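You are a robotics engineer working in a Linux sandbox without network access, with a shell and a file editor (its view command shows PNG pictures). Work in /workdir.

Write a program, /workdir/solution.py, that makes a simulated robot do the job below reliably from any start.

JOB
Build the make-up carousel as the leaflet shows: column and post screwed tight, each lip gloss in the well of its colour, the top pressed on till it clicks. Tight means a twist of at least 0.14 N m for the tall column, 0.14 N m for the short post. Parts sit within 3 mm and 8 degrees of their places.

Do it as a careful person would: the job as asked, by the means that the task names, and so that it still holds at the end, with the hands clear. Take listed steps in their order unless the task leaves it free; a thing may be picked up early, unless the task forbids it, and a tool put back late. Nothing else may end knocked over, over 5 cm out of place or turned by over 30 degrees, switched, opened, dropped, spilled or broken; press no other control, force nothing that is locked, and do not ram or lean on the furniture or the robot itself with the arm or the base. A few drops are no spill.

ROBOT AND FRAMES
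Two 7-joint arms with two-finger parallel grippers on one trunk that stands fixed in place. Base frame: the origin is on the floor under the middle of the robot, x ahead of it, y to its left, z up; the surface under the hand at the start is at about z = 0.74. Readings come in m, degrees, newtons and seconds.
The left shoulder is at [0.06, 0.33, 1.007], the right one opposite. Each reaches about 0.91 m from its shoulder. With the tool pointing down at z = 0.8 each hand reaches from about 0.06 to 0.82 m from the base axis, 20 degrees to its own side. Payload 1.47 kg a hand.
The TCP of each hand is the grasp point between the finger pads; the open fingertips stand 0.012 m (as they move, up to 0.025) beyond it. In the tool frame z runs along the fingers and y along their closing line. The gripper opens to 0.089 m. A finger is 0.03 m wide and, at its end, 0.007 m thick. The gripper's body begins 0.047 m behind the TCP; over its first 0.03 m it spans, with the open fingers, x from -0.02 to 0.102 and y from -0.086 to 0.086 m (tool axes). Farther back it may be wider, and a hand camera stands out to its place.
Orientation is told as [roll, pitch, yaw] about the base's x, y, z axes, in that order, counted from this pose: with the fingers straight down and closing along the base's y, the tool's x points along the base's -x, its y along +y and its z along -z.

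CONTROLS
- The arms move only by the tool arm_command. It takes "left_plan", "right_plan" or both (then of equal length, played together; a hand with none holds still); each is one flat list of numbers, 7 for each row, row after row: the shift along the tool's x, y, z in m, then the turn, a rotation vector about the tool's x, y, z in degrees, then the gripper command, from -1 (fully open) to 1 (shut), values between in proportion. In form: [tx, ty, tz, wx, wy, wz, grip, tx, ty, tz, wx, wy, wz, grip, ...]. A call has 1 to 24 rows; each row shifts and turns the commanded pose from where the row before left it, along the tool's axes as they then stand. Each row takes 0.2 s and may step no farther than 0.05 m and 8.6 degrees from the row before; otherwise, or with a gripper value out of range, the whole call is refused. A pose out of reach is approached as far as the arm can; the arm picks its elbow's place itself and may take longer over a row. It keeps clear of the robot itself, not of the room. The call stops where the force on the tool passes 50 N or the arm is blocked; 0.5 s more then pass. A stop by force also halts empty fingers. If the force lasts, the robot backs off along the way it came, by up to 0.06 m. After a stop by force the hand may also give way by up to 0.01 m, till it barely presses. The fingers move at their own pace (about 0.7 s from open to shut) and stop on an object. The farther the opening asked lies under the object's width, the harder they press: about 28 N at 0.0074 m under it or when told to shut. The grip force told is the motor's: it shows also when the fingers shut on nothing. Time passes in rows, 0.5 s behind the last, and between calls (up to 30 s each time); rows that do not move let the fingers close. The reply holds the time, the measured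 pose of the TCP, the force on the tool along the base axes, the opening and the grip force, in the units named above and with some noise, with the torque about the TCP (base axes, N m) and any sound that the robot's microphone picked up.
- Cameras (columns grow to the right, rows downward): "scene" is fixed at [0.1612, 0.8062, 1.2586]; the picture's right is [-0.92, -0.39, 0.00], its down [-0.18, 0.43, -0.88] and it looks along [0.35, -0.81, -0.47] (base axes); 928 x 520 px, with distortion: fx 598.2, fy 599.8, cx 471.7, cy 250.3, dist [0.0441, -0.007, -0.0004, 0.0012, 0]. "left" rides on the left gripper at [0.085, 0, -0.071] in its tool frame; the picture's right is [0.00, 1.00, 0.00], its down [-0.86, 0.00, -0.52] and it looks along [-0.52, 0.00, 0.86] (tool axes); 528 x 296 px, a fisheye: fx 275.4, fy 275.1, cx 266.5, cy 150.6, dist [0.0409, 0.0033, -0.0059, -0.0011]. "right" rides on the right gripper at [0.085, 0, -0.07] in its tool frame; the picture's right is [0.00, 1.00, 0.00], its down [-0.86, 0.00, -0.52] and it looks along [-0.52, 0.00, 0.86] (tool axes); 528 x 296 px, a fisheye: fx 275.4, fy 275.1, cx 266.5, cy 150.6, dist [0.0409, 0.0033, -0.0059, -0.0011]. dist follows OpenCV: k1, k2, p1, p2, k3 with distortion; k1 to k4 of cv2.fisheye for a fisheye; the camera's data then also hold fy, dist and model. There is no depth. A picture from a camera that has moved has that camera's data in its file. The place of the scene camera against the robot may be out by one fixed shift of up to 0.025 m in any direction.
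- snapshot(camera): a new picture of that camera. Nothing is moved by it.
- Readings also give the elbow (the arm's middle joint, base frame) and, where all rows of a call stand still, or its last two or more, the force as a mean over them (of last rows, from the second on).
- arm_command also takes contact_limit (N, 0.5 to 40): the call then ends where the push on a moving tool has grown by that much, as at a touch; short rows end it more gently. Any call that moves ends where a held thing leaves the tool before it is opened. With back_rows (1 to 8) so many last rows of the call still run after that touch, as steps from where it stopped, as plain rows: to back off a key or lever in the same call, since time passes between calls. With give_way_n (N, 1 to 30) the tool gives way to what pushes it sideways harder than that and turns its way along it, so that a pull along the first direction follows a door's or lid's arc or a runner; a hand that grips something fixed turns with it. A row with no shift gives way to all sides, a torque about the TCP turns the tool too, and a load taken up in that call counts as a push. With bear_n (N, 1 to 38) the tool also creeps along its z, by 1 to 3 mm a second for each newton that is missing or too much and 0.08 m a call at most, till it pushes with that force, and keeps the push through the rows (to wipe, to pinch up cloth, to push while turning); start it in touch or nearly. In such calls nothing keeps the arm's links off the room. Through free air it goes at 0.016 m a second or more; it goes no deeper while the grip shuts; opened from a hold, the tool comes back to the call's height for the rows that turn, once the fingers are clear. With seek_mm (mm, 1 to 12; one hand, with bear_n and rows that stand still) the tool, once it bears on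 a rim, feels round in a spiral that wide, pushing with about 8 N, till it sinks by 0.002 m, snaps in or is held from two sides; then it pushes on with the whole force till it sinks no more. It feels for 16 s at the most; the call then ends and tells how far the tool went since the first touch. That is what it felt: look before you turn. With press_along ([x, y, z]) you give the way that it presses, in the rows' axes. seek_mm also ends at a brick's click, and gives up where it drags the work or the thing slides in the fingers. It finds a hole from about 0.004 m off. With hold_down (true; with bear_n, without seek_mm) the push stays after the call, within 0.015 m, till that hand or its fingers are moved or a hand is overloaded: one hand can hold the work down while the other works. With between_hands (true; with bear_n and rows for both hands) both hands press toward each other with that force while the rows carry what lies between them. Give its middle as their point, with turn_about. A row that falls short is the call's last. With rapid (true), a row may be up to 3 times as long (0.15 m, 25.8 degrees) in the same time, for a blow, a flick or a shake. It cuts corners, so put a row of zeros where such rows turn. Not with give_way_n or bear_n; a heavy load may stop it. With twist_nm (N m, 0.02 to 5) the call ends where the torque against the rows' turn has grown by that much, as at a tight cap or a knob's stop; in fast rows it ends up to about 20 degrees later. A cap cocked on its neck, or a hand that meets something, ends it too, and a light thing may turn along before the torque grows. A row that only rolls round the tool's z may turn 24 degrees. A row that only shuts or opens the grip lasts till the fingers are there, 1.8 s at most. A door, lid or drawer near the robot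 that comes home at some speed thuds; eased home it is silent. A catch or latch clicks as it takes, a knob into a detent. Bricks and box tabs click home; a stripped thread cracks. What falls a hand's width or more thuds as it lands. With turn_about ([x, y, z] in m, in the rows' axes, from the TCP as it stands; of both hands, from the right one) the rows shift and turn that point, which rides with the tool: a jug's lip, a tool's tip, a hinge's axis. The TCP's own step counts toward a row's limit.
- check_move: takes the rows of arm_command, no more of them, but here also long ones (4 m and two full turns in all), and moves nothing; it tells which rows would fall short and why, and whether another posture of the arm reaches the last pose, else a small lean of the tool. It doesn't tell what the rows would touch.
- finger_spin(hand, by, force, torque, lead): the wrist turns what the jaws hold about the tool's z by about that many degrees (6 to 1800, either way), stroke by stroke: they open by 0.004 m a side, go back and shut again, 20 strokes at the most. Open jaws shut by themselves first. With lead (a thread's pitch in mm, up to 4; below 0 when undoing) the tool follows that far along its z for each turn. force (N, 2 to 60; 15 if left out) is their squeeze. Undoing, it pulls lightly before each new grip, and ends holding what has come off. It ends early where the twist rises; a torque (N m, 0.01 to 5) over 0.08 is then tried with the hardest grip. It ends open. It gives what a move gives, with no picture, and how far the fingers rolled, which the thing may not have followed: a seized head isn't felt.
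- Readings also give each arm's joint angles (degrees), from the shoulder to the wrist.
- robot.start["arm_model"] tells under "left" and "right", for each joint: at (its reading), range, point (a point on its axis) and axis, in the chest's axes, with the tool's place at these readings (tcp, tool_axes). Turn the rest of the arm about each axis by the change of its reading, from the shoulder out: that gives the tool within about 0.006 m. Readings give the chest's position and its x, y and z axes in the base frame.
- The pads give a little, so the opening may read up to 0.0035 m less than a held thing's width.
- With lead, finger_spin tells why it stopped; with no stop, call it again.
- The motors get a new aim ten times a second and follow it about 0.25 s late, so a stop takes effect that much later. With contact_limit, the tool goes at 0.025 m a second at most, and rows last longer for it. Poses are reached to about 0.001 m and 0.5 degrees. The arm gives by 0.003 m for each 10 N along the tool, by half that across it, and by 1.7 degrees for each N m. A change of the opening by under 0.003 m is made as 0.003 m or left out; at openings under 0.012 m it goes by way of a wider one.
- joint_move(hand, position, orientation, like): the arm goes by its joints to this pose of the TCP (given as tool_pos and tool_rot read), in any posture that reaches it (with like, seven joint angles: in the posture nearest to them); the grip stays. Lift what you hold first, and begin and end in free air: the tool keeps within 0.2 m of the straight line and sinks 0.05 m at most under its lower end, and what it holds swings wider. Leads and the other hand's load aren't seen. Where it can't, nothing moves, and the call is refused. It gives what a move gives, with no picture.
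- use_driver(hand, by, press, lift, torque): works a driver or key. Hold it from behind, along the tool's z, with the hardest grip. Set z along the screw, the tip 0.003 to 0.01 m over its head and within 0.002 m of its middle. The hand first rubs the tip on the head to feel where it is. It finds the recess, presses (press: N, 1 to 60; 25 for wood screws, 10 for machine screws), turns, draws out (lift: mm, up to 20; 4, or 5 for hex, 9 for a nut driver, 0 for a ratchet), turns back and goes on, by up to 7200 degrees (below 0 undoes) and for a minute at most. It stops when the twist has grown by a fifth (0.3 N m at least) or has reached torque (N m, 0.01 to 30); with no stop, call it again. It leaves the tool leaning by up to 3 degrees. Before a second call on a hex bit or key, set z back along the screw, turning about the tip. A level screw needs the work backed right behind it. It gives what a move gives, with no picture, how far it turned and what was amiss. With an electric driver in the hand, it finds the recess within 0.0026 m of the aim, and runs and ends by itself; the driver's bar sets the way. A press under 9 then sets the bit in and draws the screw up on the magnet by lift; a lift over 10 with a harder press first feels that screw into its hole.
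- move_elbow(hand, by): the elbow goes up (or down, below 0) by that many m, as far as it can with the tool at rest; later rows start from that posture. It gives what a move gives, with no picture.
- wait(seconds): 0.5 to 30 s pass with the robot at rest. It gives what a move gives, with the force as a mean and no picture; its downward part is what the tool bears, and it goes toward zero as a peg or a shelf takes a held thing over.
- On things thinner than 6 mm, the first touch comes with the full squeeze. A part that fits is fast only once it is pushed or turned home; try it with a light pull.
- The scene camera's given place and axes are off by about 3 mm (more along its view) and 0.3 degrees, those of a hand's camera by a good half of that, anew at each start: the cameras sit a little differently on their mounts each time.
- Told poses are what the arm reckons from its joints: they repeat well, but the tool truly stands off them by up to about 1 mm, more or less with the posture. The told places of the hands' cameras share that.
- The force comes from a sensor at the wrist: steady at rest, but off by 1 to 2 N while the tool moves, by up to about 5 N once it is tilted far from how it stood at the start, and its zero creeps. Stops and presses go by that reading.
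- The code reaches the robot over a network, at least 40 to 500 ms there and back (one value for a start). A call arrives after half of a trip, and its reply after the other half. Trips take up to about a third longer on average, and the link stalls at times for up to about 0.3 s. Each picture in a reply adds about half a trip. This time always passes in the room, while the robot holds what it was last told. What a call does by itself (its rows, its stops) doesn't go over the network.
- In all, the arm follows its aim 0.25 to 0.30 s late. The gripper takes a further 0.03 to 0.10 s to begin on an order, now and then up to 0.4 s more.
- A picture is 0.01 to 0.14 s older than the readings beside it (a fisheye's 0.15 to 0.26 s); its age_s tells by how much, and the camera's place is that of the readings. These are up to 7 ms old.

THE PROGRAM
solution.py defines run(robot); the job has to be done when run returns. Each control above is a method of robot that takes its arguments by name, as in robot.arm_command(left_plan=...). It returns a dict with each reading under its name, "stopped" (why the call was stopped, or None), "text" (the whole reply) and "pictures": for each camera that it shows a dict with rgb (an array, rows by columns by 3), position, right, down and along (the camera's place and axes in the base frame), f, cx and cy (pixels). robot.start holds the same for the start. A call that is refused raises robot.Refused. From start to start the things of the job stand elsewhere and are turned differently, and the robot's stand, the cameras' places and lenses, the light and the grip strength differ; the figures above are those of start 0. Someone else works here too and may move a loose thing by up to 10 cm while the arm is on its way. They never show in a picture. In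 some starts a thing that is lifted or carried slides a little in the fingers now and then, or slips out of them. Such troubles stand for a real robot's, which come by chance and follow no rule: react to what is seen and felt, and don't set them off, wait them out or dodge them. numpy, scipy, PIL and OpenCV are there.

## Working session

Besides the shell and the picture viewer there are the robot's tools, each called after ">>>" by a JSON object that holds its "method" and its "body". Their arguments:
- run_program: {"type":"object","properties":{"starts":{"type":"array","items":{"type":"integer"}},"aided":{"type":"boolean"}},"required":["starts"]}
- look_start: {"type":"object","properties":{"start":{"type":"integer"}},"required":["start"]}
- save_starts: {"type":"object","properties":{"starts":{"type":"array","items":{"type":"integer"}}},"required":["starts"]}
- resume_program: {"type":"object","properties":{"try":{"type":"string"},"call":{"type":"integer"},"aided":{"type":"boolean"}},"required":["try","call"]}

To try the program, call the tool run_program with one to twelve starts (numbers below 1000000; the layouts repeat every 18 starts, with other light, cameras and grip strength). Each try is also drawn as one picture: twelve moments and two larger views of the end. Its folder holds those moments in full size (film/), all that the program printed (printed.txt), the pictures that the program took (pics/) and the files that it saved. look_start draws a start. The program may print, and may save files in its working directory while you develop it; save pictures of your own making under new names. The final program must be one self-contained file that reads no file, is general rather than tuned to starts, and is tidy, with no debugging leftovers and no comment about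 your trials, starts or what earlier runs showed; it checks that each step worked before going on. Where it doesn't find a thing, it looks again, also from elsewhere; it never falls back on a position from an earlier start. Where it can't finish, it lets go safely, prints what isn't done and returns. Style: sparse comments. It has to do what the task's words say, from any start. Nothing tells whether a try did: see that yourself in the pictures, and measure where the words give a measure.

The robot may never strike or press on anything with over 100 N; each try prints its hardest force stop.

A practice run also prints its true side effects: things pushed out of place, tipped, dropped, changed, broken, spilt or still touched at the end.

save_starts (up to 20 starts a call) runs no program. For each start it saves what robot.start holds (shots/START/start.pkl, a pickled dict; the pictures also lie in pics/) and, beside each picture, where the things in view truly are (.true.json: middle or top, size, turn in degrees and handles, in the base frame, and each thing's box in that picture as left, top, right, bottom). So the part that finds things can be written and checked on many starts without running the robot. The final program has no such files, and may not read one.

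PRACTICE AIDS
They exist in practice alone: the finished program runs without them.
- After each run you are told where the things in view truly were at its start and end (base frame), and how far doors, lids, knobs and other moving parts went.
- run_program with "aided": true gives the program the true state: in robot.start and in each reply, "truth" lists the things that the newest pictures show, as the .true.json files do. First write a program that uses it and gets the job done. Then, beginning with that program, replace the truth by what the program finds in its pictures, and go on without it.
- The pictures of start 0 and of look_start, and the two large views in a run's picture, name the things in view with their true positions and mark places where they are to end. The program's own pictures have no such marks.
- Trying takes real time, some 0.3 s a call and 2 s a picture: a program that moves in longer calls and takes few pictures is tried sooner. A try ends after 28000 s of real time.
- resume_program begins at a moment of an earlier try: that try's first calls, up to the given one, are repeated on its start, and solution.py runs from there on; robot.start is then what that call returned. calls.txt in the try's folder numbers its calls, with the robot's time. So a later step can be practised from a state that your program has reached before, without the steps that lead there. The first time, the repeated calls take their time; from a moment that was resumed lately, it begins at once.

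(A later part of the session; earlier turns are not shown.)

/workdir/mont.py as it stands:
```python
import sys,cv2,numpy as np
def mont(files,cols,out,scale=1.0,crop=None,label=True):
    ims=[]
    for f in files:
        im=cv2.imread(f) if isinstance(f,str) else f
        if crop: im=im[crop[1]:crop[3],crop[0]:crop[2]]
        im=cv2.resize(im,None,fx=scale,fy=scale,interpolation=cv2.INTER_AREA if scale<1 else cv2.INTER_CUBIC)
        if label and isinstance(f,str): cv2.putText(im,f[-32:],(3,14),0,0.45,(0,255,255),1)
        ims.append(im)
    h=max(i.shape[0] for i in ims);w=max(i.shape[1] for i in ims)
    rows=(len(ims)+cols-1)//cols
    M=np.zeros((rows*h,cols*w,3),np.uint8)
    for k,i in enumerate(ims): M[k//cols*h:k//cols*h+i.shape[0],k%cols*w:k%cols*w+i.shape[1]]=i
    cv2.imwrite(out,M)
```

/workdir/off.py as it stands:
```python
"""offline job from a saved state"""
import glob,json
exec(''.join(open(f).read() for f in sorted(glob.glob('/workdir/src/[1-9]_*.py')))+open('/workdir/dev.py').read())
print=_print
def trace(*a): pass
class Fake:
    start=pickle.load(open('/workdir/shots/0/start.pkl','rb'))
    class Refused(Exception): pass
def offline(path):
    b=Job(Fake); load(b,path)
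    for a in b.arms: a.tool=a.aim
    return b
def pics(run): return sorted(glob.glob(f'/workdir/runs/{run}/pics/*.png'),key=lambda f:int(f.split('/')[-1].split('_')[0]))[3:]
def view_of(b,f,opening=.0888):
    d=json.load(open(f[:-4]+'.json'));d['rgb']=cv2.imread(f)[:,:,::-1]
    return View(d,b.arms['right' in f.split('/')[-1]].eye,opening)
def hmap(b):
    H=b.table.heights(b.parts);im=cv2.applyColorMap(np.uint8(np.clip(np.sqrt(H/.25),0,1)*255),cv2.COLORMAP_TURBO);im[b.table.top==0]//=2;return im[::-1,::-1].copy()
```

View /workdir/v/p245.png

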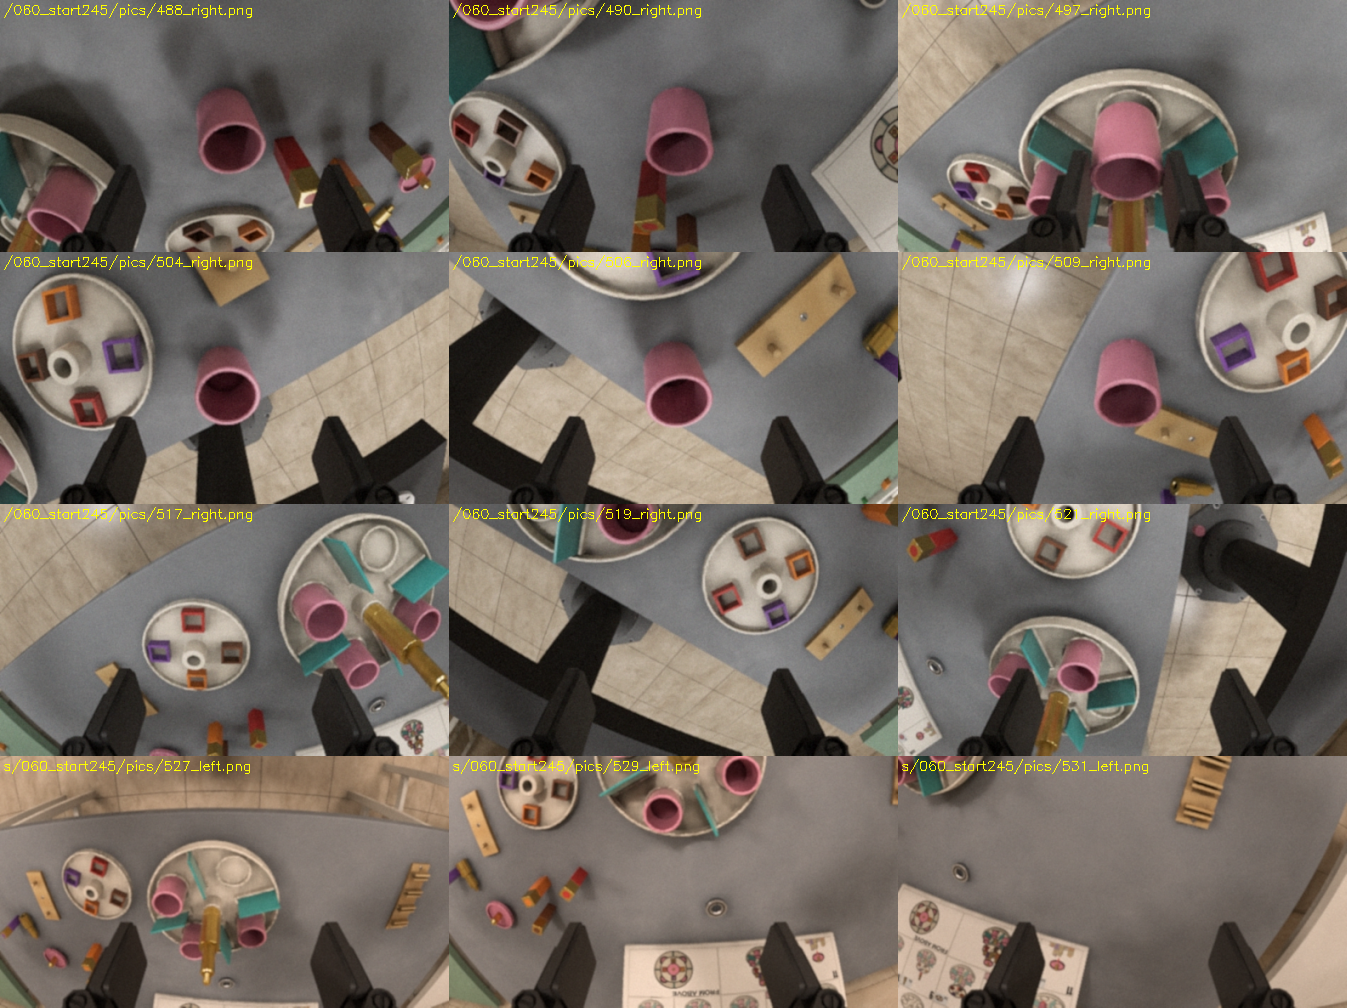

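```bash
cd /workdir && grep -l "divider didn't go home" runs/0[3-5]*/trace.txt; for f in $(grep -l "divider didn't go home" runs/0[45]*/trace.txt | tail -4); do echo "== $f"; grep -B7 -A1 "divider didn't go home" $f | grep -v SAVED | cut -c1-150 | head -12; done; echo; echo slides; grep -h -B1 "SLID" runs/04[3-9]*/trace.txt runs/05*/trace.txt | grep gauge | cut -d' ' -f3- | sort | cut -c1-80; cat t_put.py | head -30
```

```text
runs/035_start8/trace.txt
runs/045_start32/trace.txt
runs/054_start122/trace.txt
runs/054_start127/trace.txt
== runs/045_start32/trace.txt
63 sight divider 0.68 [-1.   0.8 -0.1 -0.1  3.7 -0.3]
64 took left 0.0027 [-1.9 -0.7  0.3] [ 500.1  239.   786.8 -176.2    0.2   90.4]
65 gauge divider 0.64 9.9 true [ 2.   0.9 -0.2] 0.0027
66 SLID 
67 sight large deck 0.81 [0.1 0.3 0.  0.  0.  0.2]
68 try 0.0 0.0 at[-0.8 -0.4] z5.1 F[ 0.1 -0.4 -0.4] 
69 home -7.2 F[ 0.1 -0.5 -0.2] 
Trying again: the divider didn't go home.
== runs/054_start122/trace.txt
44 took right 0.0027 [-0.1  0.6 -0.2] [428.4 220.7 788.6 176.4   0.1 -90.5]
45 gauge divider 0.99 3.0 true [2.6 0.1 0.4] 0.0027
46 SLID 
47 sight large deck 0.84 [-0.8 -1.4 -0.  -0.   0.  -1.4]
48 try 0.0 0.0 at[-0.5 -0.9] z6.8 F[-0.5  0.8  2. ] 
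49 try 0.0 0.0 at[-0.7 -0.1] z6.4 F[-0.2  0.8  0.5] HIT
50 home 6.2 F[-0.2  0.9  1. ] HIT
Trying again: the divider didn't go home.
== runs/054_start127/trace.txt
64 spot divider [(0.58, array([630.5, 387.5, 746. ,   0. ,  -0. ,  90.1])), (0.62, array([630.1, 406.1, 790.5,  91.8,  76.6,   1.1]))]
DROP found divider [630.1 406.1 790.5  91.8  76.6   1.1] truth divider [  3.2   2.9 -22.3] tilt 3 vs 90
65 sight divider 0.36 [-1.  -3.1 -0.   0.   0.   2.1]
66 took left 0.0043 [-1.4  0.1  0.6] [625.7 355.6 800.1 159.8 -50.3 107. ]
67 gauge divider 0.19 -0.0 true [-20.1  -1.   20.1] 0.0028
68 sight large deck 0.67 [-3.7 -3.6  0.   0.   0.  -6.8]
69 early [ 2.3 -0.6 28.  -0.  -0.2 -0.1] [ 0.2 -0.1  0.8]
Trying again: the divider didn't go home.

slides
column 0.50 8.3  0.0248
column 0.54 7.6  0.0248
column 0.57 3.7  0.0248
column 0.64 12.4  0.0243
divider 0.42 3.0 true [-0.5 -0.1 -0.5] 0.0545
divider 0.48 4.5 true [-0.9 -0.4  0.1] 0.0545
divider 0.60 4.9 true [-0.5  0.4  0.4] 0.0543
divider 0.61 3.5 true [ 0.4 -0.4 -0.5] 0.0543
divider 0.64 9.9 true [ 2.   0.9 -0.2] 0.0027
divider 0.67 3.0 true [ 0.2  0.1 -0.6] 0.0542
divider 0.88 2.6 true [1.3 0.2 2. ] 0.0029
divider 0.93 2.6 true [1.1 0.6 3.2] 0.0027
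divider 0.94 3.9 true [ 2.8 -0.5  3.8] 0.0544
divider 0.97 3.1 true [ 0.1 -1.   3.4] 0.0029
divider 0.99 3.0 true [2.6 0.1 0.4] 0.0027
divider 1.00 3.0 true [ 1.1 -0.4  1.8] 0.0029
divider 1.00 4.3 true [1.5 0.3 3.8] 0.0028
large deck 0.82 3.3 true [-0.3  0.2  3.3] 0.0281
orange lip gloss 0.39 6.1 true [ 0.3 -0.1  0.4] 0.0179
orange lip gloss 0.54 4.1 true [-0.7  0.7  5.3] 0.0180
orange lip gloss 0.74 3.5 true [0.5 0.2 4.3] 0.0179
post 0.38 3.3  0.0249
purple lip gloss 0.65 3.9 true [-0.6  0.1  7.2] 0.0180
red lip gloss 0.76 3.7 true [ 1.  -0.7 -0.2] 0.0180
top 0.83 3.4  0.0135
exec(open('/workdir/off.py').read())
import time
for run in ['035_start8','035_start10','035_start11','035_start12','035_start13','028_start2','028_start3','028_start5','028_start6','028_start7']:
    try: b=offline(f'{run}/state_13.pkl')
    except Exception as e: print(run,e); continue
    p=b.one('post')
    for bother in (2.5,8,8):
        if p.upright: break
        t=time.time()
        groups=list(side_grasps(p,b.heights(0.0,p),bother))
        cost,arm,G=b.plan(p,groups)
        if arm is None: print(run,'drag'); break
        T=p.T@G
        out=[]
        b.set_down=lambda arm,T: out.append(T)
        arm.held,arm.hold,arm.width,arm.opening=p,inv(G),0.0245,0.0245
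        b.put_away(arm)
        print(run,'cost %.2f'%cost,arm.name,'tilt %.0f'%between(-UP,T[:3,2]),'->',vec(out[0]),'tilt %.0f'%between(-UP,(out[0]@G)[:3,2]),'%.1fs'%(time.time()-t))
        arm.held=None; p.T=out[0]
    if p.upright:
        base=b.one('small deck')
        print('   then',b.plan(p,top_grasps(p,0),[base.T@s for s in b.seats('post',base,29)])[0])
```

```bash
cd /workdir && ls && cat final.sh && grep -n "def free_spots" -A60 src/5_handle.py
```

```text
__pycache__
build.sh
col.py
dev.py
devcam.py
e1.py
e10.py
e11.py
e12.py
e13.py
e14.py
e15.py
e16.py
e2.py
e3.py
e4.py
e5.py
e6.py
e7.py
e8.py
e9.py
ed.py
endview.py
final.sh
final_047.py
final_056.py
final_059.py
final_060.py
full.sh
m1.py
m2.py
meas.py
mont.py
multi.py
off.py
pics
res.sh
runs
shots
side.py
solution.py
src
src_035
src_042
src_043
src_045
src_046
src_047
src_054
src_056
src_059
src_060
start0
t10.py
t11.py
t12.py
t13.py
t14.py
t15.py
t16.py
t17.py
t2.py
t3.py
t4.py
t5.py
t6.py
t7.py
t8.py
t9.py
t_ask.py
t_dims.py
t_find.py
t_gauge.py
t_plan.py
t_pot.py
t_put.py
t_put2.py
t_q6.py
t_site.py
tr.sh
v
x.py
#!/bin/bash
cd /workdir
cat src/[1-9]_*.py | grep -v '^ *\(trace\|save\|halt\)(' > solution.py && python3 -m py_compile solution.py && wc -l solution.py
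206:    def free_spots(self, arm, part, count=8):
207-        """Places within easy reach where the part stands clear of all else, each with a penalty."""
208-        taken = (self.heights(0.0025, part) > 0) | (self.table.top == 0)
209-        if self.site is not None and part.kind != "foot":
210-            taken |= norm(GRID - self.site) < 0.12
211-        room = distances(taken) - (part.shape.radius if part.upright else part.shape.height / 2)
212-        cost = 40 * np.maximum(0, 0.045 - room) + 2 * norm(GRID - part.middle[:2])
213-        for other in self.arms:
214-            reach = norm(GRID - other.shoulder[:2])
215-            if other is arm:
216-                cost += 20 * np.maximum(0, abs(reach - 0.5) - 0.12)
217-            elif part.upright:
218-                cost += 5 * np.maximum(0, reach - 0.68)
219-        return [(xy, cost[cells(xy)]) for xy in peaks(np.where(room > 0.01, -cost, -np.inf), 0.05, -np.inf, count)]
220-
221-    def put_away(self, arm, goals=()):
222-        """Sets the held part on a free spot: standing, or else lying so that it is easy to stand up or take to a goal."""
223-        part, poses, penalties = arm.held, [], []
224-        spots = list(itertools.product(self.free_spots(arm, part), range(0, 360, 30)))
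225-        for amiss, rest in rests(part, inv(arm.hold), arm.width):
226-            places = [pose(*xy, yaw=yaw) @ rest for (xy, _), yaw in spots]
227-            later = [np.full(len(places), 10 * amiss + 8 * (part.kind == "divider"))]
228-            regrips = side_grasps(Part(part.kind, rest), BARE, 0 if goals else 8) if abs(rest[2, 2]) < 0.5 else ()
229-            for (penalty, (G,)), other in itertools.product(regrips, self.arms if goals else [arm]):
230-                cost = lambda poses: self.costs(other, [T @ G for T in poses], part, grip_width(part, G), 0.008)
231-                if penalty < 1.2 and (onward := cost(goals).min() if goals else 0) < 6:
232-                    later.append(3 * amiss + onward + cost(places))
233-            poses += places
234-            penalties += list(np.min(later, 0) + [penalty for (_, penalty), _ in spots])
235-        self.set_down(arm, self.best_place(arm, poses, np.array(penalties)))
236-
237-    def shift(self, part, bother=2.5, goals=()):
238-        """Moves a part to a free spot."""
239-        groups = list(top_grasps(part, 40)) if part.upright else []
240-        if part.T[2, 2] < 0.98:
241-            groups += side_grasps(part, self.heights(0.0, part), bother)
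242-        plan = self.plan(part, groups)
243-        if plan[1] is None:
244-            self.drag(part)
245-            raise self.doubt(part, "had no room round it for the fingers")
246-        self.put_away(self.pick(part, plan), goals)
247-
248-    def drag(self, part):
249-        """Draws a part out of a tight spot with shut fingers."""
250-        arm, start = self.nearest_arm(part.middle), part.middle[:2]
251-        room = distances((self.heights(0.0025, part) > 0) | (self.table.top == 0))
252-        ways = sorted(ring_of(0.05, 16), key=lambda way: -sum(room[cells(start + k * way)] for k in (0.5, 1, 1.5)))
253-        way = ways[len(part.tried) % 7]
254-        top = part.corners[:, 2].max() + fingertip(0)
255-        spots = [start + k * ways[0] for k in {"divider": (0, 0.15, 0.3), "ring": (0, 0.15)}.get(part.kind, (0,))]
256-        poses = [tool_at(*xy, top, yaw) @ pose(x) for xy in spots for x in (0, 0.012, -0.012) for yaw in range(0, 360, 15)]
257-        lifts = np.maximum(0, [rise(poses, hand_points(0.0, 0.006), self.heights(gap, part)) for gap in (0.0025, 0.006)])
258-        awkward = [0.1 * norm(T[:2, 3] - start) + 1e-5 * abs(arm.wrist(T)[1] - 180) for T in poses]
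259-        best = np.argmin(5 * lifts[0] + lifts[1] + awkward)
260-        T = poses[best]
261-        if arm.wrist(T)[0] > STRETCH or lifts[0, best] > 0.005:
262-            return
263-        part.tried.append(T)
264-        arm.grip = 1.0
265-        self.travel(arm, moved(T, z=0.06))
266-        arm.touch_down(T[2, 3])
```

```bash
cd /workdir && cat t_put.py && cat t17.py && cat endview.py && ls runs | tail -40
```

```text
exec(open('/workdir/off.py').read())
import time
for run in ['035_start8','035_start10','035_start11','035_start12','035_start13','028_start2','028_start3','028_start5','028_start6','028_start7']:
    try: b=offline(f'{run}/state_13.pkl')
    except Exception as e: print(run,e); continue
    p=b.one('post')
    for bother in (2.5,8,8):
        if p.upright: break
        t=time.time()
        groups=list(side_grasps(p,b.heights(0.0,p),bother))
        cost,arm,G=b.plan(p,groups)
        if arm is None: print(run,'drag'); break
        T=p.T@G
        out=[]
        b.set_down=lambda arm,T: out.append(T)
        arm.held,arm.hold,arm.width,arm.opening=p,inv(G),0.0245,0.0245
        b.put_away(arm)
        print(run,'cost %.2f'%cost,arm.name,'tilt %.0f'%between(-UP,T[:3,2]),'->',vec(out[0]),'tilt %.0f'%between(-UP,(out[0]@G)[:3,2]),'%.1fs'%(time.time()-t))
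        arm.held=None; p.T=out[0]
    if p.upright:
        base=b.one('small deck')
        print('   then',b.plan(p,top_grasps(p,0),[base.T@s for s in b.seats('post',base,29)])[0])
import sys
exec(open('off.py').read().replace('/workdir/src/','/workdir/'+sys.argv[1]+'/'))
out=[]
for run in sorted(glob.glob('runs/04[56]_start*')):
    b=offline(run[5:]+'/state_13.pkl'); p=b.one('post')
    cost,arm,G=b.plan(p,list(side_grasps(p,b.heights(0.0,p),2.5)))
    n=int(run.split('start')[1])%18
    if arm is None:
        def stop(arm,T): raise Halt(norm(T[:2,3]-p.middle[:2]))
        b.travel=stop
        try: b.drag(p); out.append(f'{n}:NONE')
        except Halt as h: out.append(f'{n}:drag{h.args[0]*1e3:.0f}')
        continue
    w=grip_width(p,G); x,y,z=apply(inv(G),p.shape.edges[:,:3]).T
    bites=[np.minimum(.015-abs(x),fingertip(w)-z)[s*y>w/2-.0005].max()*1e3 for s in (1,-1)]
    out.append(f'{n}:w{w*1e3:.0f} c{cost:.1f} b{bites[0]:.0f}/{bites[1]:.0f}')
print(sys.argv[1],' | '.join(out))
import sys,glob
from mont import mont
runs=sys.argv[2:]
fs=[]
for r in runs:
    p=sorted(glob.glob(f'runs/{r}/pics/*.png'),key=lambda f:int(f.split('/')[-1].split('_')[0]))
    fs+=[p[-6],p[-5],p[-1]]
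mont(fs,3,sys.argv[1]+'_hand.png',1.0)
mont([sorted(glob.glob(f'runs/{r}/film/*.png'))[-1] for r in runs],3,sys.argv[1]+'_end.png',1.6,(120,70,440,330))
053_start116
054_start120
054_start121
054_start122
054_start123
054_start124
054_start125
054_start126
054_start127
055_start116
056_start200
056_start201
056_start202
056_start203
056_start204
056_start205
057_start206
057_start207
057_start208
057_start209
057_start210
057_start211
058_start128
058_start129
058_start130
058_start131
058_start132
058_start134
059_start212
059_start213
059_start214
059_start215
059_start216
059_start217
060_start222
060_start224
060_start227
060_start230
060_start245
060_start248
```

```bash
cd /workdir && wc -l src/* && cat src/5_handle.py
```

```text
  421 src/1_see.py
  344 src/2_find.py
  159 src/3_arm.py
  234 src/4_bench.py
  283 src/5_handle.py
  244 src/6_job.py
 1685 total


# ---------------------------------------------------------------- picking up and setting down

# In mm: the width between the jaws, and how far from the base the fingertips take a standing and a lying part.
GRIPS = {"foot": (15, 24), "ring": (34, 1.2), "large deck": (28, 9), "small deck": (27.5, 18), "column": (24.5, 46, 40),
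         "post": (24.5, 7, 14), "divider": (3, 19, 29), "pot": (40, 22, 24), "top": (14, 17.5),
         **dict.fromkeys(GLOSSES, (18, 32, 28))}
# How far the TCP stands to the camera's side of a part, which keeps the wrist off the column.
OFFSETS = {"divider": 10, "pot": 4}
LEANS = (0, 8, -8, 16, -16, 24, -24, 32, -32, 40)
SIDE_LEANS = (-52, 38, 0, 16, -16, 32, -32, -45)
SLACK = 0.012
MARGINS = {0.0: np.inf, 0.0025: 6, 0.006: 1.5, 0.012: 0.5, 0.02: 0.2}


def grip_width(part, G):
    axis = abs(G[:3, 1]).argmax()
    return np.ptp(part.shape.corners[:, axis]) if axis == 2 or part.kind == "divider" else GRIPS[part.kind][0] * MM


def top_grasps(part, most_lean):
    """Groups of tool poses in the frame of an upright part, each with a penalty."""
    for lean in (lean for lean in LEANS if abs(lean) <= most_lean):
        offset, tip = OFFSETS.get(part.kind, 0), GRIPS[part.kind][1]
        if part.kind == "ring":
            offset = -7 * np.sign(lean)
            tip += 8 * abs(np.sin(np.radians(lean)))
        elif part.kind == "post":
            tip += 8 * abs(np.sin(np.radians(lean)))
        T = tool_at(0, 0, 0, 0, lean)
        T = moved(T, *UP * tip * MM - apply(T, [-offset * MM, 0, fingertip(grip_width(part, T))]))
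        yield abs(lean) / 8, [turn @ T for turn in turns(part)]


def side_grasps(part, heights, bother):
    """The same for a fallen part, with the jaws closing level; those that can't stand it up cost extra."""
    axes = part.T[:3, :3].T
    if part.kind == "divider":
        raised = part.middle[2] > TABLE + 0.005
        across = [sign * axis for axis in axes[:2 + raised] for sign in (1, -1) if abs(axis[2]) < 0.35]
    elif abs(axes[2, 2]) > 0.98:
        across = np.c_[ring_of(1, 12), np.zeros(12)]
    else:
        short = abs(axes[2, 2]) < 0.35 and part.shape.height < 0.07
        across = [sign * axis for axis in (np.cross(UP, axes[2]), axes[2])[:1 + short] for sign in (1, -1)]
    for y, lean, along in itertools.product(across, SIDE_LEANS, (0, 8, -8, 16, -16)):
        T = pose(roll=90 - between(UP, y), yaw=bearing(y) - 90) @ tool_at(0, 0, 0, 0, lean)
        width, point = grip_width(part, inv(part.T) @ T), apply(part.T, UP * (GRIPS[part.kind][-1] + along) * MM)
        if end_to_end := abs(axes[2] @ y) > 0.5:
            point = part.middle + along * MM * np.cross(UP, y)
        T = moved(T, *point - 0.004 * UP - fingertip(width) * T[:3, 2])
        gap, least_bite = (-0.0006, 0.0017) if part.kind == "divider" else (0.0018, 0.0006)
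        G = inv(part.T) @ moved(T, z=max(0, headroom(T, width, heights) + gap))
        x, aside, z = apply(inv(G), part.shape.edges[:, :3]).T
        depth = np.minimum(0.015 - abs(x), fingertip(width) - z)
        bite = min(depth[side * aside > width / 2 - 0.0005].max(initial=0) for side in (1, -1))
        if bite > least_bite:
            amiss = min((amiss for amiss, _ in rests(part, G, width)), default=np.inf)
            shaky = abs(along) / 12 + 300 * max(0, 0.004 - bite) + 3 * end_to_end
            yield bother * amiss + abs(lean) / 80 * (amiss > 0.5) + shaky, [G]


def headroom(T, width, heights):
    """How far the hand would have to go up to open and shut freely."""
    return max(rise([T], hand_points(round(opening, 3), 0.006), heights)[0] for opening in (width, width + SLACK))


def rests(part, G, width):
    """The poses over the origin in which a hand with this grasp can let go, and how far each is from standing."""
    axis = UP if abs(G[2, 1]) < 0.9 else np.eye(3)[1]
    side = np.cross(G[:3, 1], axis) / norm(np.cross(G[:3, 1], axis))
    for up in (axis, side, -axis, -side):
        if -54 < bearing([-up @ G[:3, 2], -up @ G[:3, 0]]) < 42:
            T = np.eye(4)
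            T[:3, :3] = np.cross(np.cross(axis, side), up), np.cross(axis, side), up
            T = moved(T, *-T[:2, 2] * part.shape.height / 2, TABLE - (part.shape.corners @ up).min())
            fall = max(0, headroom(T @ G, width, BARE) + 0.0003)
            yield 1 - up[2] + 150 * fall, moved(T, z=fall)


def turns(part):
    return [pose(yaw=yaw) for yaw in range(0, 360, part.shape.period if part.kind in GLOSSES + ("divider",) else 15)]


class Handler(Bench):
    def costs(self, arm, poses, part, width, spare=0.0):
        """How awkward it is for the hand to stand round the part in each pose."""
        stretch, roll, bend = np.array([arm.wrist(moved(T, z=0.05)) for T in poses]).T
        cost = np.where((stretch > STRETCH - spare) | (bend < 28), np.inf, 20 * np.maximum(0, abs(stretch - 0.45) - 0.15))
        free_roll = 150 - 0.5 * np.array([between(-UP, T[:3, 2]) for T in poses])
        cost += 0.06 * (np.maximum(0, abs(roll - 180) - free_roll) + np.maximum(0, 45 - bend))
        cost += 0.0005 * abs(arm.side * roll - arm.spin(arm.aim))
        for margin, weight in MARGINS.items():
            points = hand_points(round(width + SLACK, 3), max(0.006, margin))
            left = np.flatnonzero(np.isfinite(cost))
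            if len(left):
                cost[left] += np.where(rise([poses[i] for i in left], points, self.heights(margin, part)) > 0, weight, 0)
        return cost

    def plan(self, part, groups, places=()):
        """The cost, the arm and the grasp that best serve to take the part, and to bring it to one of the places."""
        best = (np.inf, None, None)
        for (penalty, grasps), arm in itertools.product(groups, self.arms):
            cost = penalty + 0.3 * (arm is not self.active) + 3 * (not places) * norm((part.middle - arm.shoulder)[:2])
            if cost < best[0]:
                width = grip_width(part, grasps[0])
                poses = [part.T @ G for G in grasps]
                repeats = [sum(apart(T, tried) < 0.012 for tried in part.tried) for T in poses]
                picks = self.costs(arm, poses, part, width) + 1.5 * np.array(repeats)
                cost += picks.min()
                if places and cost < best[0]:
                    cost += self.costs(arm, [T @ G for T in places for G in grasps], part, width, 0.008).min()
                if cost < best[0]:
                    best = cost, arm, grasps[picks.argmin()]
        return best

    def pick(self, part, plan):
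        """Looks at the part closely, grips it and lifts it clear."""
        _, arm, G = plan
        if arm is None:
            raise Trouble(f"no way to take the {part}")
        before, width, T = part.corners, grip_width(part, G), part.T @ G
        above = moved(T, z=max(TABLE + 0.085, before[:, 2].max() + 0.04) - T[2, 3])
        looks, overhead = [*arm.rolled(above)[::-1], above], tool_at(*part.middle[:2], above[2, 3], arm.spin(above))
        if part.kind == "divider" and part.upright:
            looks = [above @ pose(y=side) for side in (0.022, -0.022)]
        elif part.kind == "divider" and arm.wrist(overhead)[0] < STRETCH:
            looks = [overhead, above]
        part.tried.append(T)
        self.sight(part, *[self.look_from(arm, look) for look in looks])
        if norm(part.corners - before).max() > 0.01 or between(T[:3, 0], (part.T @ G)[:3, 0]) > 20:
            raise Trouble(f"the {part} has moved")
        T = part.T @ G
        up = UP - T[2, 1] * T[:3, 1]
        above = moved(T, *up / up[2] * (arm.aim - T)[2, 3])
        arm.grip = jaws(width + SLACK)
        arm.line(above, rest=2)
        if arm.line(moved(T, *(arm.aim - arm.tool)[:2, 3]), 0.005, contact_limit=5) or (arm.tool - T)[2, 3] < 0.0025:
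            arm.set_opening(width - SLACK if width > 0.042 else 0)
            if max(0.0015, width - 0.0045) < arm.opening < width + 0.002:
                miss = difference(np.eye(4), inv(arm.tool) @ T) * [1, 0, 1, 0, 1, 0]
                squared = pose(yaw=wrap(bearing(G[:, 1]), 90) * (part.kind in GLOSSES and abs(G[2, 1]) < 0.5))
                arm.held, arm.width, arm.hold, part.on = part, arm.opening, twist(miss) @ inv(G) @ squared, None
                trace("took", None, None, None, f"{arm.name} {arm.opening:.4f} {arm.force} {vec(arm.tool)}")
                part.tried.clear()
                self.draw_out(arm, part)
                arm.line(moved(arm.aim, *0.02 * up), 0.005)
                arm.line(moved(arm.aim, z=max(0, above[2, 3] - arm.aim[2, 3])))
                return arm
            trace("nogrip", None, None, None, f"{arm.opening:.4f}")
            arm.set_opening(width + SLACK)
        trace("nopick", None, None, None, f"{bool(arm.stopped)} {dif(T, arm.tool)}")
        arm.line(above)
        raise self.doubt(part)

    def draw_out(self, arm, part):
        """Brings a gripped part out from under the large deck, which it would catch on the way up."""
        deck = self.one("large deck")
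        if part.middle[2] < deck.T[2, 3]:
            out = pose(yaw=bearing(part.middle - deck.middle))[:3, 0]
            under = deck.shape.radius + 0.006 - ((part.corners - deck.middle) @ out).min()
            if under > 0:
                arm.line(moved(arm.aim, *under * out + 0.003 * UP), 0.003)

    def check_hold(self, arm):
        """Takes a picture and checks that the part hasn't slid in the fingers; for a divider that is allowed for."""
        view = arm.look()
        part, T = arm.held, arm.tool @ arm.hold
        bare = view.without([other for other in self.parts if other is not part], apply(T, part.shape.corners)[:, 2].min())
        fits = [fit(part.shape, moved(T, z=-slide), [bare], (0.2, 0.2, 5, 0.2, 0.2, 1), reaches=(5, 3, 2, 1.5))
                for slide in np.arange(0, 0.025, 0.005)]
        seen, share = max(fits, key=lambda one: one[1] - 5 * abs(one[0] - T)[2, 3])
        trace("gauge", bare, part.shape, seen, f"{part} {share:.2f} {dif(seen, T)[2]:.1f} {true_hold(arm)} {arm.opening:.4f}")
        if share > 0.25 and (T - seen)[2, 3] > 0.0025:
            trace("SLID", None, None, None, "")
            part.slides += 1
            if part.kind == "divider":
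                arm.hold = inv(arm.tool) @ moved(T, z=(seen - T)[2, 3])
            elif part.slides < 3:
                raise Trouble(f"the {part} has slid in the fingers")
        self.update(part, arm.tool @ arm.hold)
        return view

    def release(self, arm, T):
        part, arm.held = arm.held, None
        self.update(part, T)
        arm.set_opening(arm.width + SLACK)
        room_to_open = rise([arm.aim], arm.outline(), self.heights(0.0025))[0]
        arm.line(moved(arm.aim, z=max(room_to_open, part.corners[:, 2].max() + 0.04 - arm.aim[2, 3])), 0.01)

    def best_place(self, arm, poses, penalties=0):
        """Which of the held part's poses suits the hand best."""
        cost = self.costs(arm, [T @ inv(arm.hold) for T in poses], arm.held, arm.width) + penalties
        if not np.isfinite(cost.min()):
            raise Trouble(f"no room for the hand with the {arm.held}")
        return poses[cost.argmin()]

    def set_down(self, arm, T):
        goal = T @ inv(arm.hold)
        self.travel(arm, moved(goal, z=0.03))
        arm.touch_down(goal[2, 3])
        trace("down", None, None, None, f"{bool(arm.stopped)} {dif(goal, arm.tool)} {arm.force} {vec(T)}")
        self.release(arm, moved(T, z=TABLE - apply(T, arm.held.shape.corners)[:, 2].min()))

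    def free_spots(self, arm, part, count=8):
        """Places within easy reach where the part stands clear of all else, each with a penalty."""
        taken = (self.heights(0.0025, part) > 0) | (self.table.top == 0)
        if self.site is not None and part.kind != "foot":
            taken |= norm(GRID - self.site) < 0.12
        room = distances(taken) - (part.shape.radius if part.upright else part.shape.height / 2)
        cost = 40 * np.maximum(0, 0.045 - room) + 2 * norm(GRID - part.middle[:2])
        for other in self.arms:
            reach = norm(GRID - other.shoulder[:2])
            if other is arm:
                cost += 20 * np.maximum(0, abs(reach - 0.5) - 0.12)
            elif part.upright:
                cost += 5 * np.maximum(0, reach - 0.68)
        return [(xy, cost[cells(xy)]) for xy in peaks(np.where(room > 0.01, -cost, -np.inf), 0.05, -np.inf, count)]

    def put_away(self, arm, goals=()):
        """Sets the held part on a free spot: standing, or else lying so that it is easy to stand up or take to a goal."""
        part, poses, penalties = arm.held, [], []
        spots = list(itertools.product(self.free_spots(arm, part), range(0, 360, 30)))
        for amiss, rest in rests(part, inv(arm.hold), arm.width):
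            places = [pose(*xy, yaw=yaw) @ rest for (xy, _), yaw in spots]
            later = [np.full(len(places), 10 * amiss + 8 * (part.kind == "divider"))]
            regrips = side_grasps(Part(part.kind, rest), BARE, 0 if goals else 8) if abs(rest[2, 2]) < 0.5 else ()
            for (penalty, (G,)), other in itertools.product(regrips, self.arms if goals else [arm]):
                cost = lambda poses: self.costs(other, [T @ G for T in poses], part, grip_width(part, G), 0.008)
                if penalty < 1.2 and (onward := cost(goals).min() if goals else 0) < 6:
                    later.append(3 * amiss + onward + cost(places))
            poses += places
            penalties += list(np.min(later, 0) + [penalty for (_, penalty), _ in spots])
        self.set_down(arm, self.best_place(arm, poses, np.array(penalties)))

    def shift(self, part, bother=2.5, goals=()):
        """Moves a part to a free spot."""
        groups = list(top_grasps(part, 40)) if part.upright else []
        if part.T[2, 2] < 0.98:
            groups += side_grasps(part, self.heights(0.0, part), bother)
        plan = self.plan(part, groups)
        if plan[1] is None:
            self.drag(part)
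            raise self.doubt(part, "had no room round it for the fingers")
        self.put_away(self.pick(part, plan), goals)

    def drag(self, part):
        """Draws a part out of a tight spot with shut fingers."""
        arm, start = self.nearest_arm(part.middle), part.middle[:2]
        room = distances((self.heights(0.0025, part) > 0) | (self.table.top == 0))
        ways = sorted(ring_of(0.05, 16), key=lambda way: -sum(room[cells(start + k * way)] for k in (0.5, 1, 1.5)))
        way = ways[len(part.tried) % 7]
        top = part.corners[:, 2].max() + fingertip(0)
        spots = [start + k * ways[0] for k in {"divider": (0, 0.15, 0.3), "ring": (0, 0.15)}.get(part.kind, (0,))]
        poses = [tool_at(*xy, top, yaw) @ pose(x) for xy in spots for x in (0, 0.012, -0.012) for yaw in range(0, 360, 15)]
        lifts = np.maximum(0, [rise(poses, hand_points(0.0, 0.006), self.heights(gap, part)) for gap in (0.0025, 0.006)])
        awkward = [0.1 * norm(T[:2, 3] - start) + 1e-5 * abs(arm.wrist(T)[1] - 180) for T in poses]
        best = np.argmin(5 * lifts[0] + lifts[1] + awkward)
        T = poses[best]
        if arm.wrist(T)[0] > STRETCH or lifts[0, best] > 0.005:
            return
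        part.tried.append(T)
        arm.grip = 1.0
        self.travel(arm, moved(T, z=0.06))
        arm.touch_down(T[2, 3])
        arm.play([moved(arm.aim, *way * max(0, k) / 16) for k in range(-5, 17)], bear_n=3.5, contact_limit=10)
        trace("drag", None, None, None, f"{vec(T)} {vec(arm.tool)} {arm.force} {arm.stopped}")
        arm.line(moved(arm.aim, z=0.06))
        self.update(part, moved(part.T, *way))

    def fetch(self, part, places, most_lean):
        """Picks the part up in a way that suits one of the places, and first moves it if that takes it."""
        # A fallen divider is too thin to be stood up; it goes to its slot held by its edges.
        goals = [T @ turn for T in places for turn in turns(part) if part.kind == "divider"]
        for bother, limit in ((0 if goals else 2.5, 6), (8, 12), (8, 12), (None, np.inf)):
            if part.upright:
                plan = self.plan(part, top_grasps(part, most_lean), places)
            else:
                plan = self.plan(part, side_grasps(part, self.heights(0.0, part), 0) if goals else (), goals)
            if plan[0] <= limit:
                return self.pick(part, plan)
            self.shift(part, bother, goals)
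```

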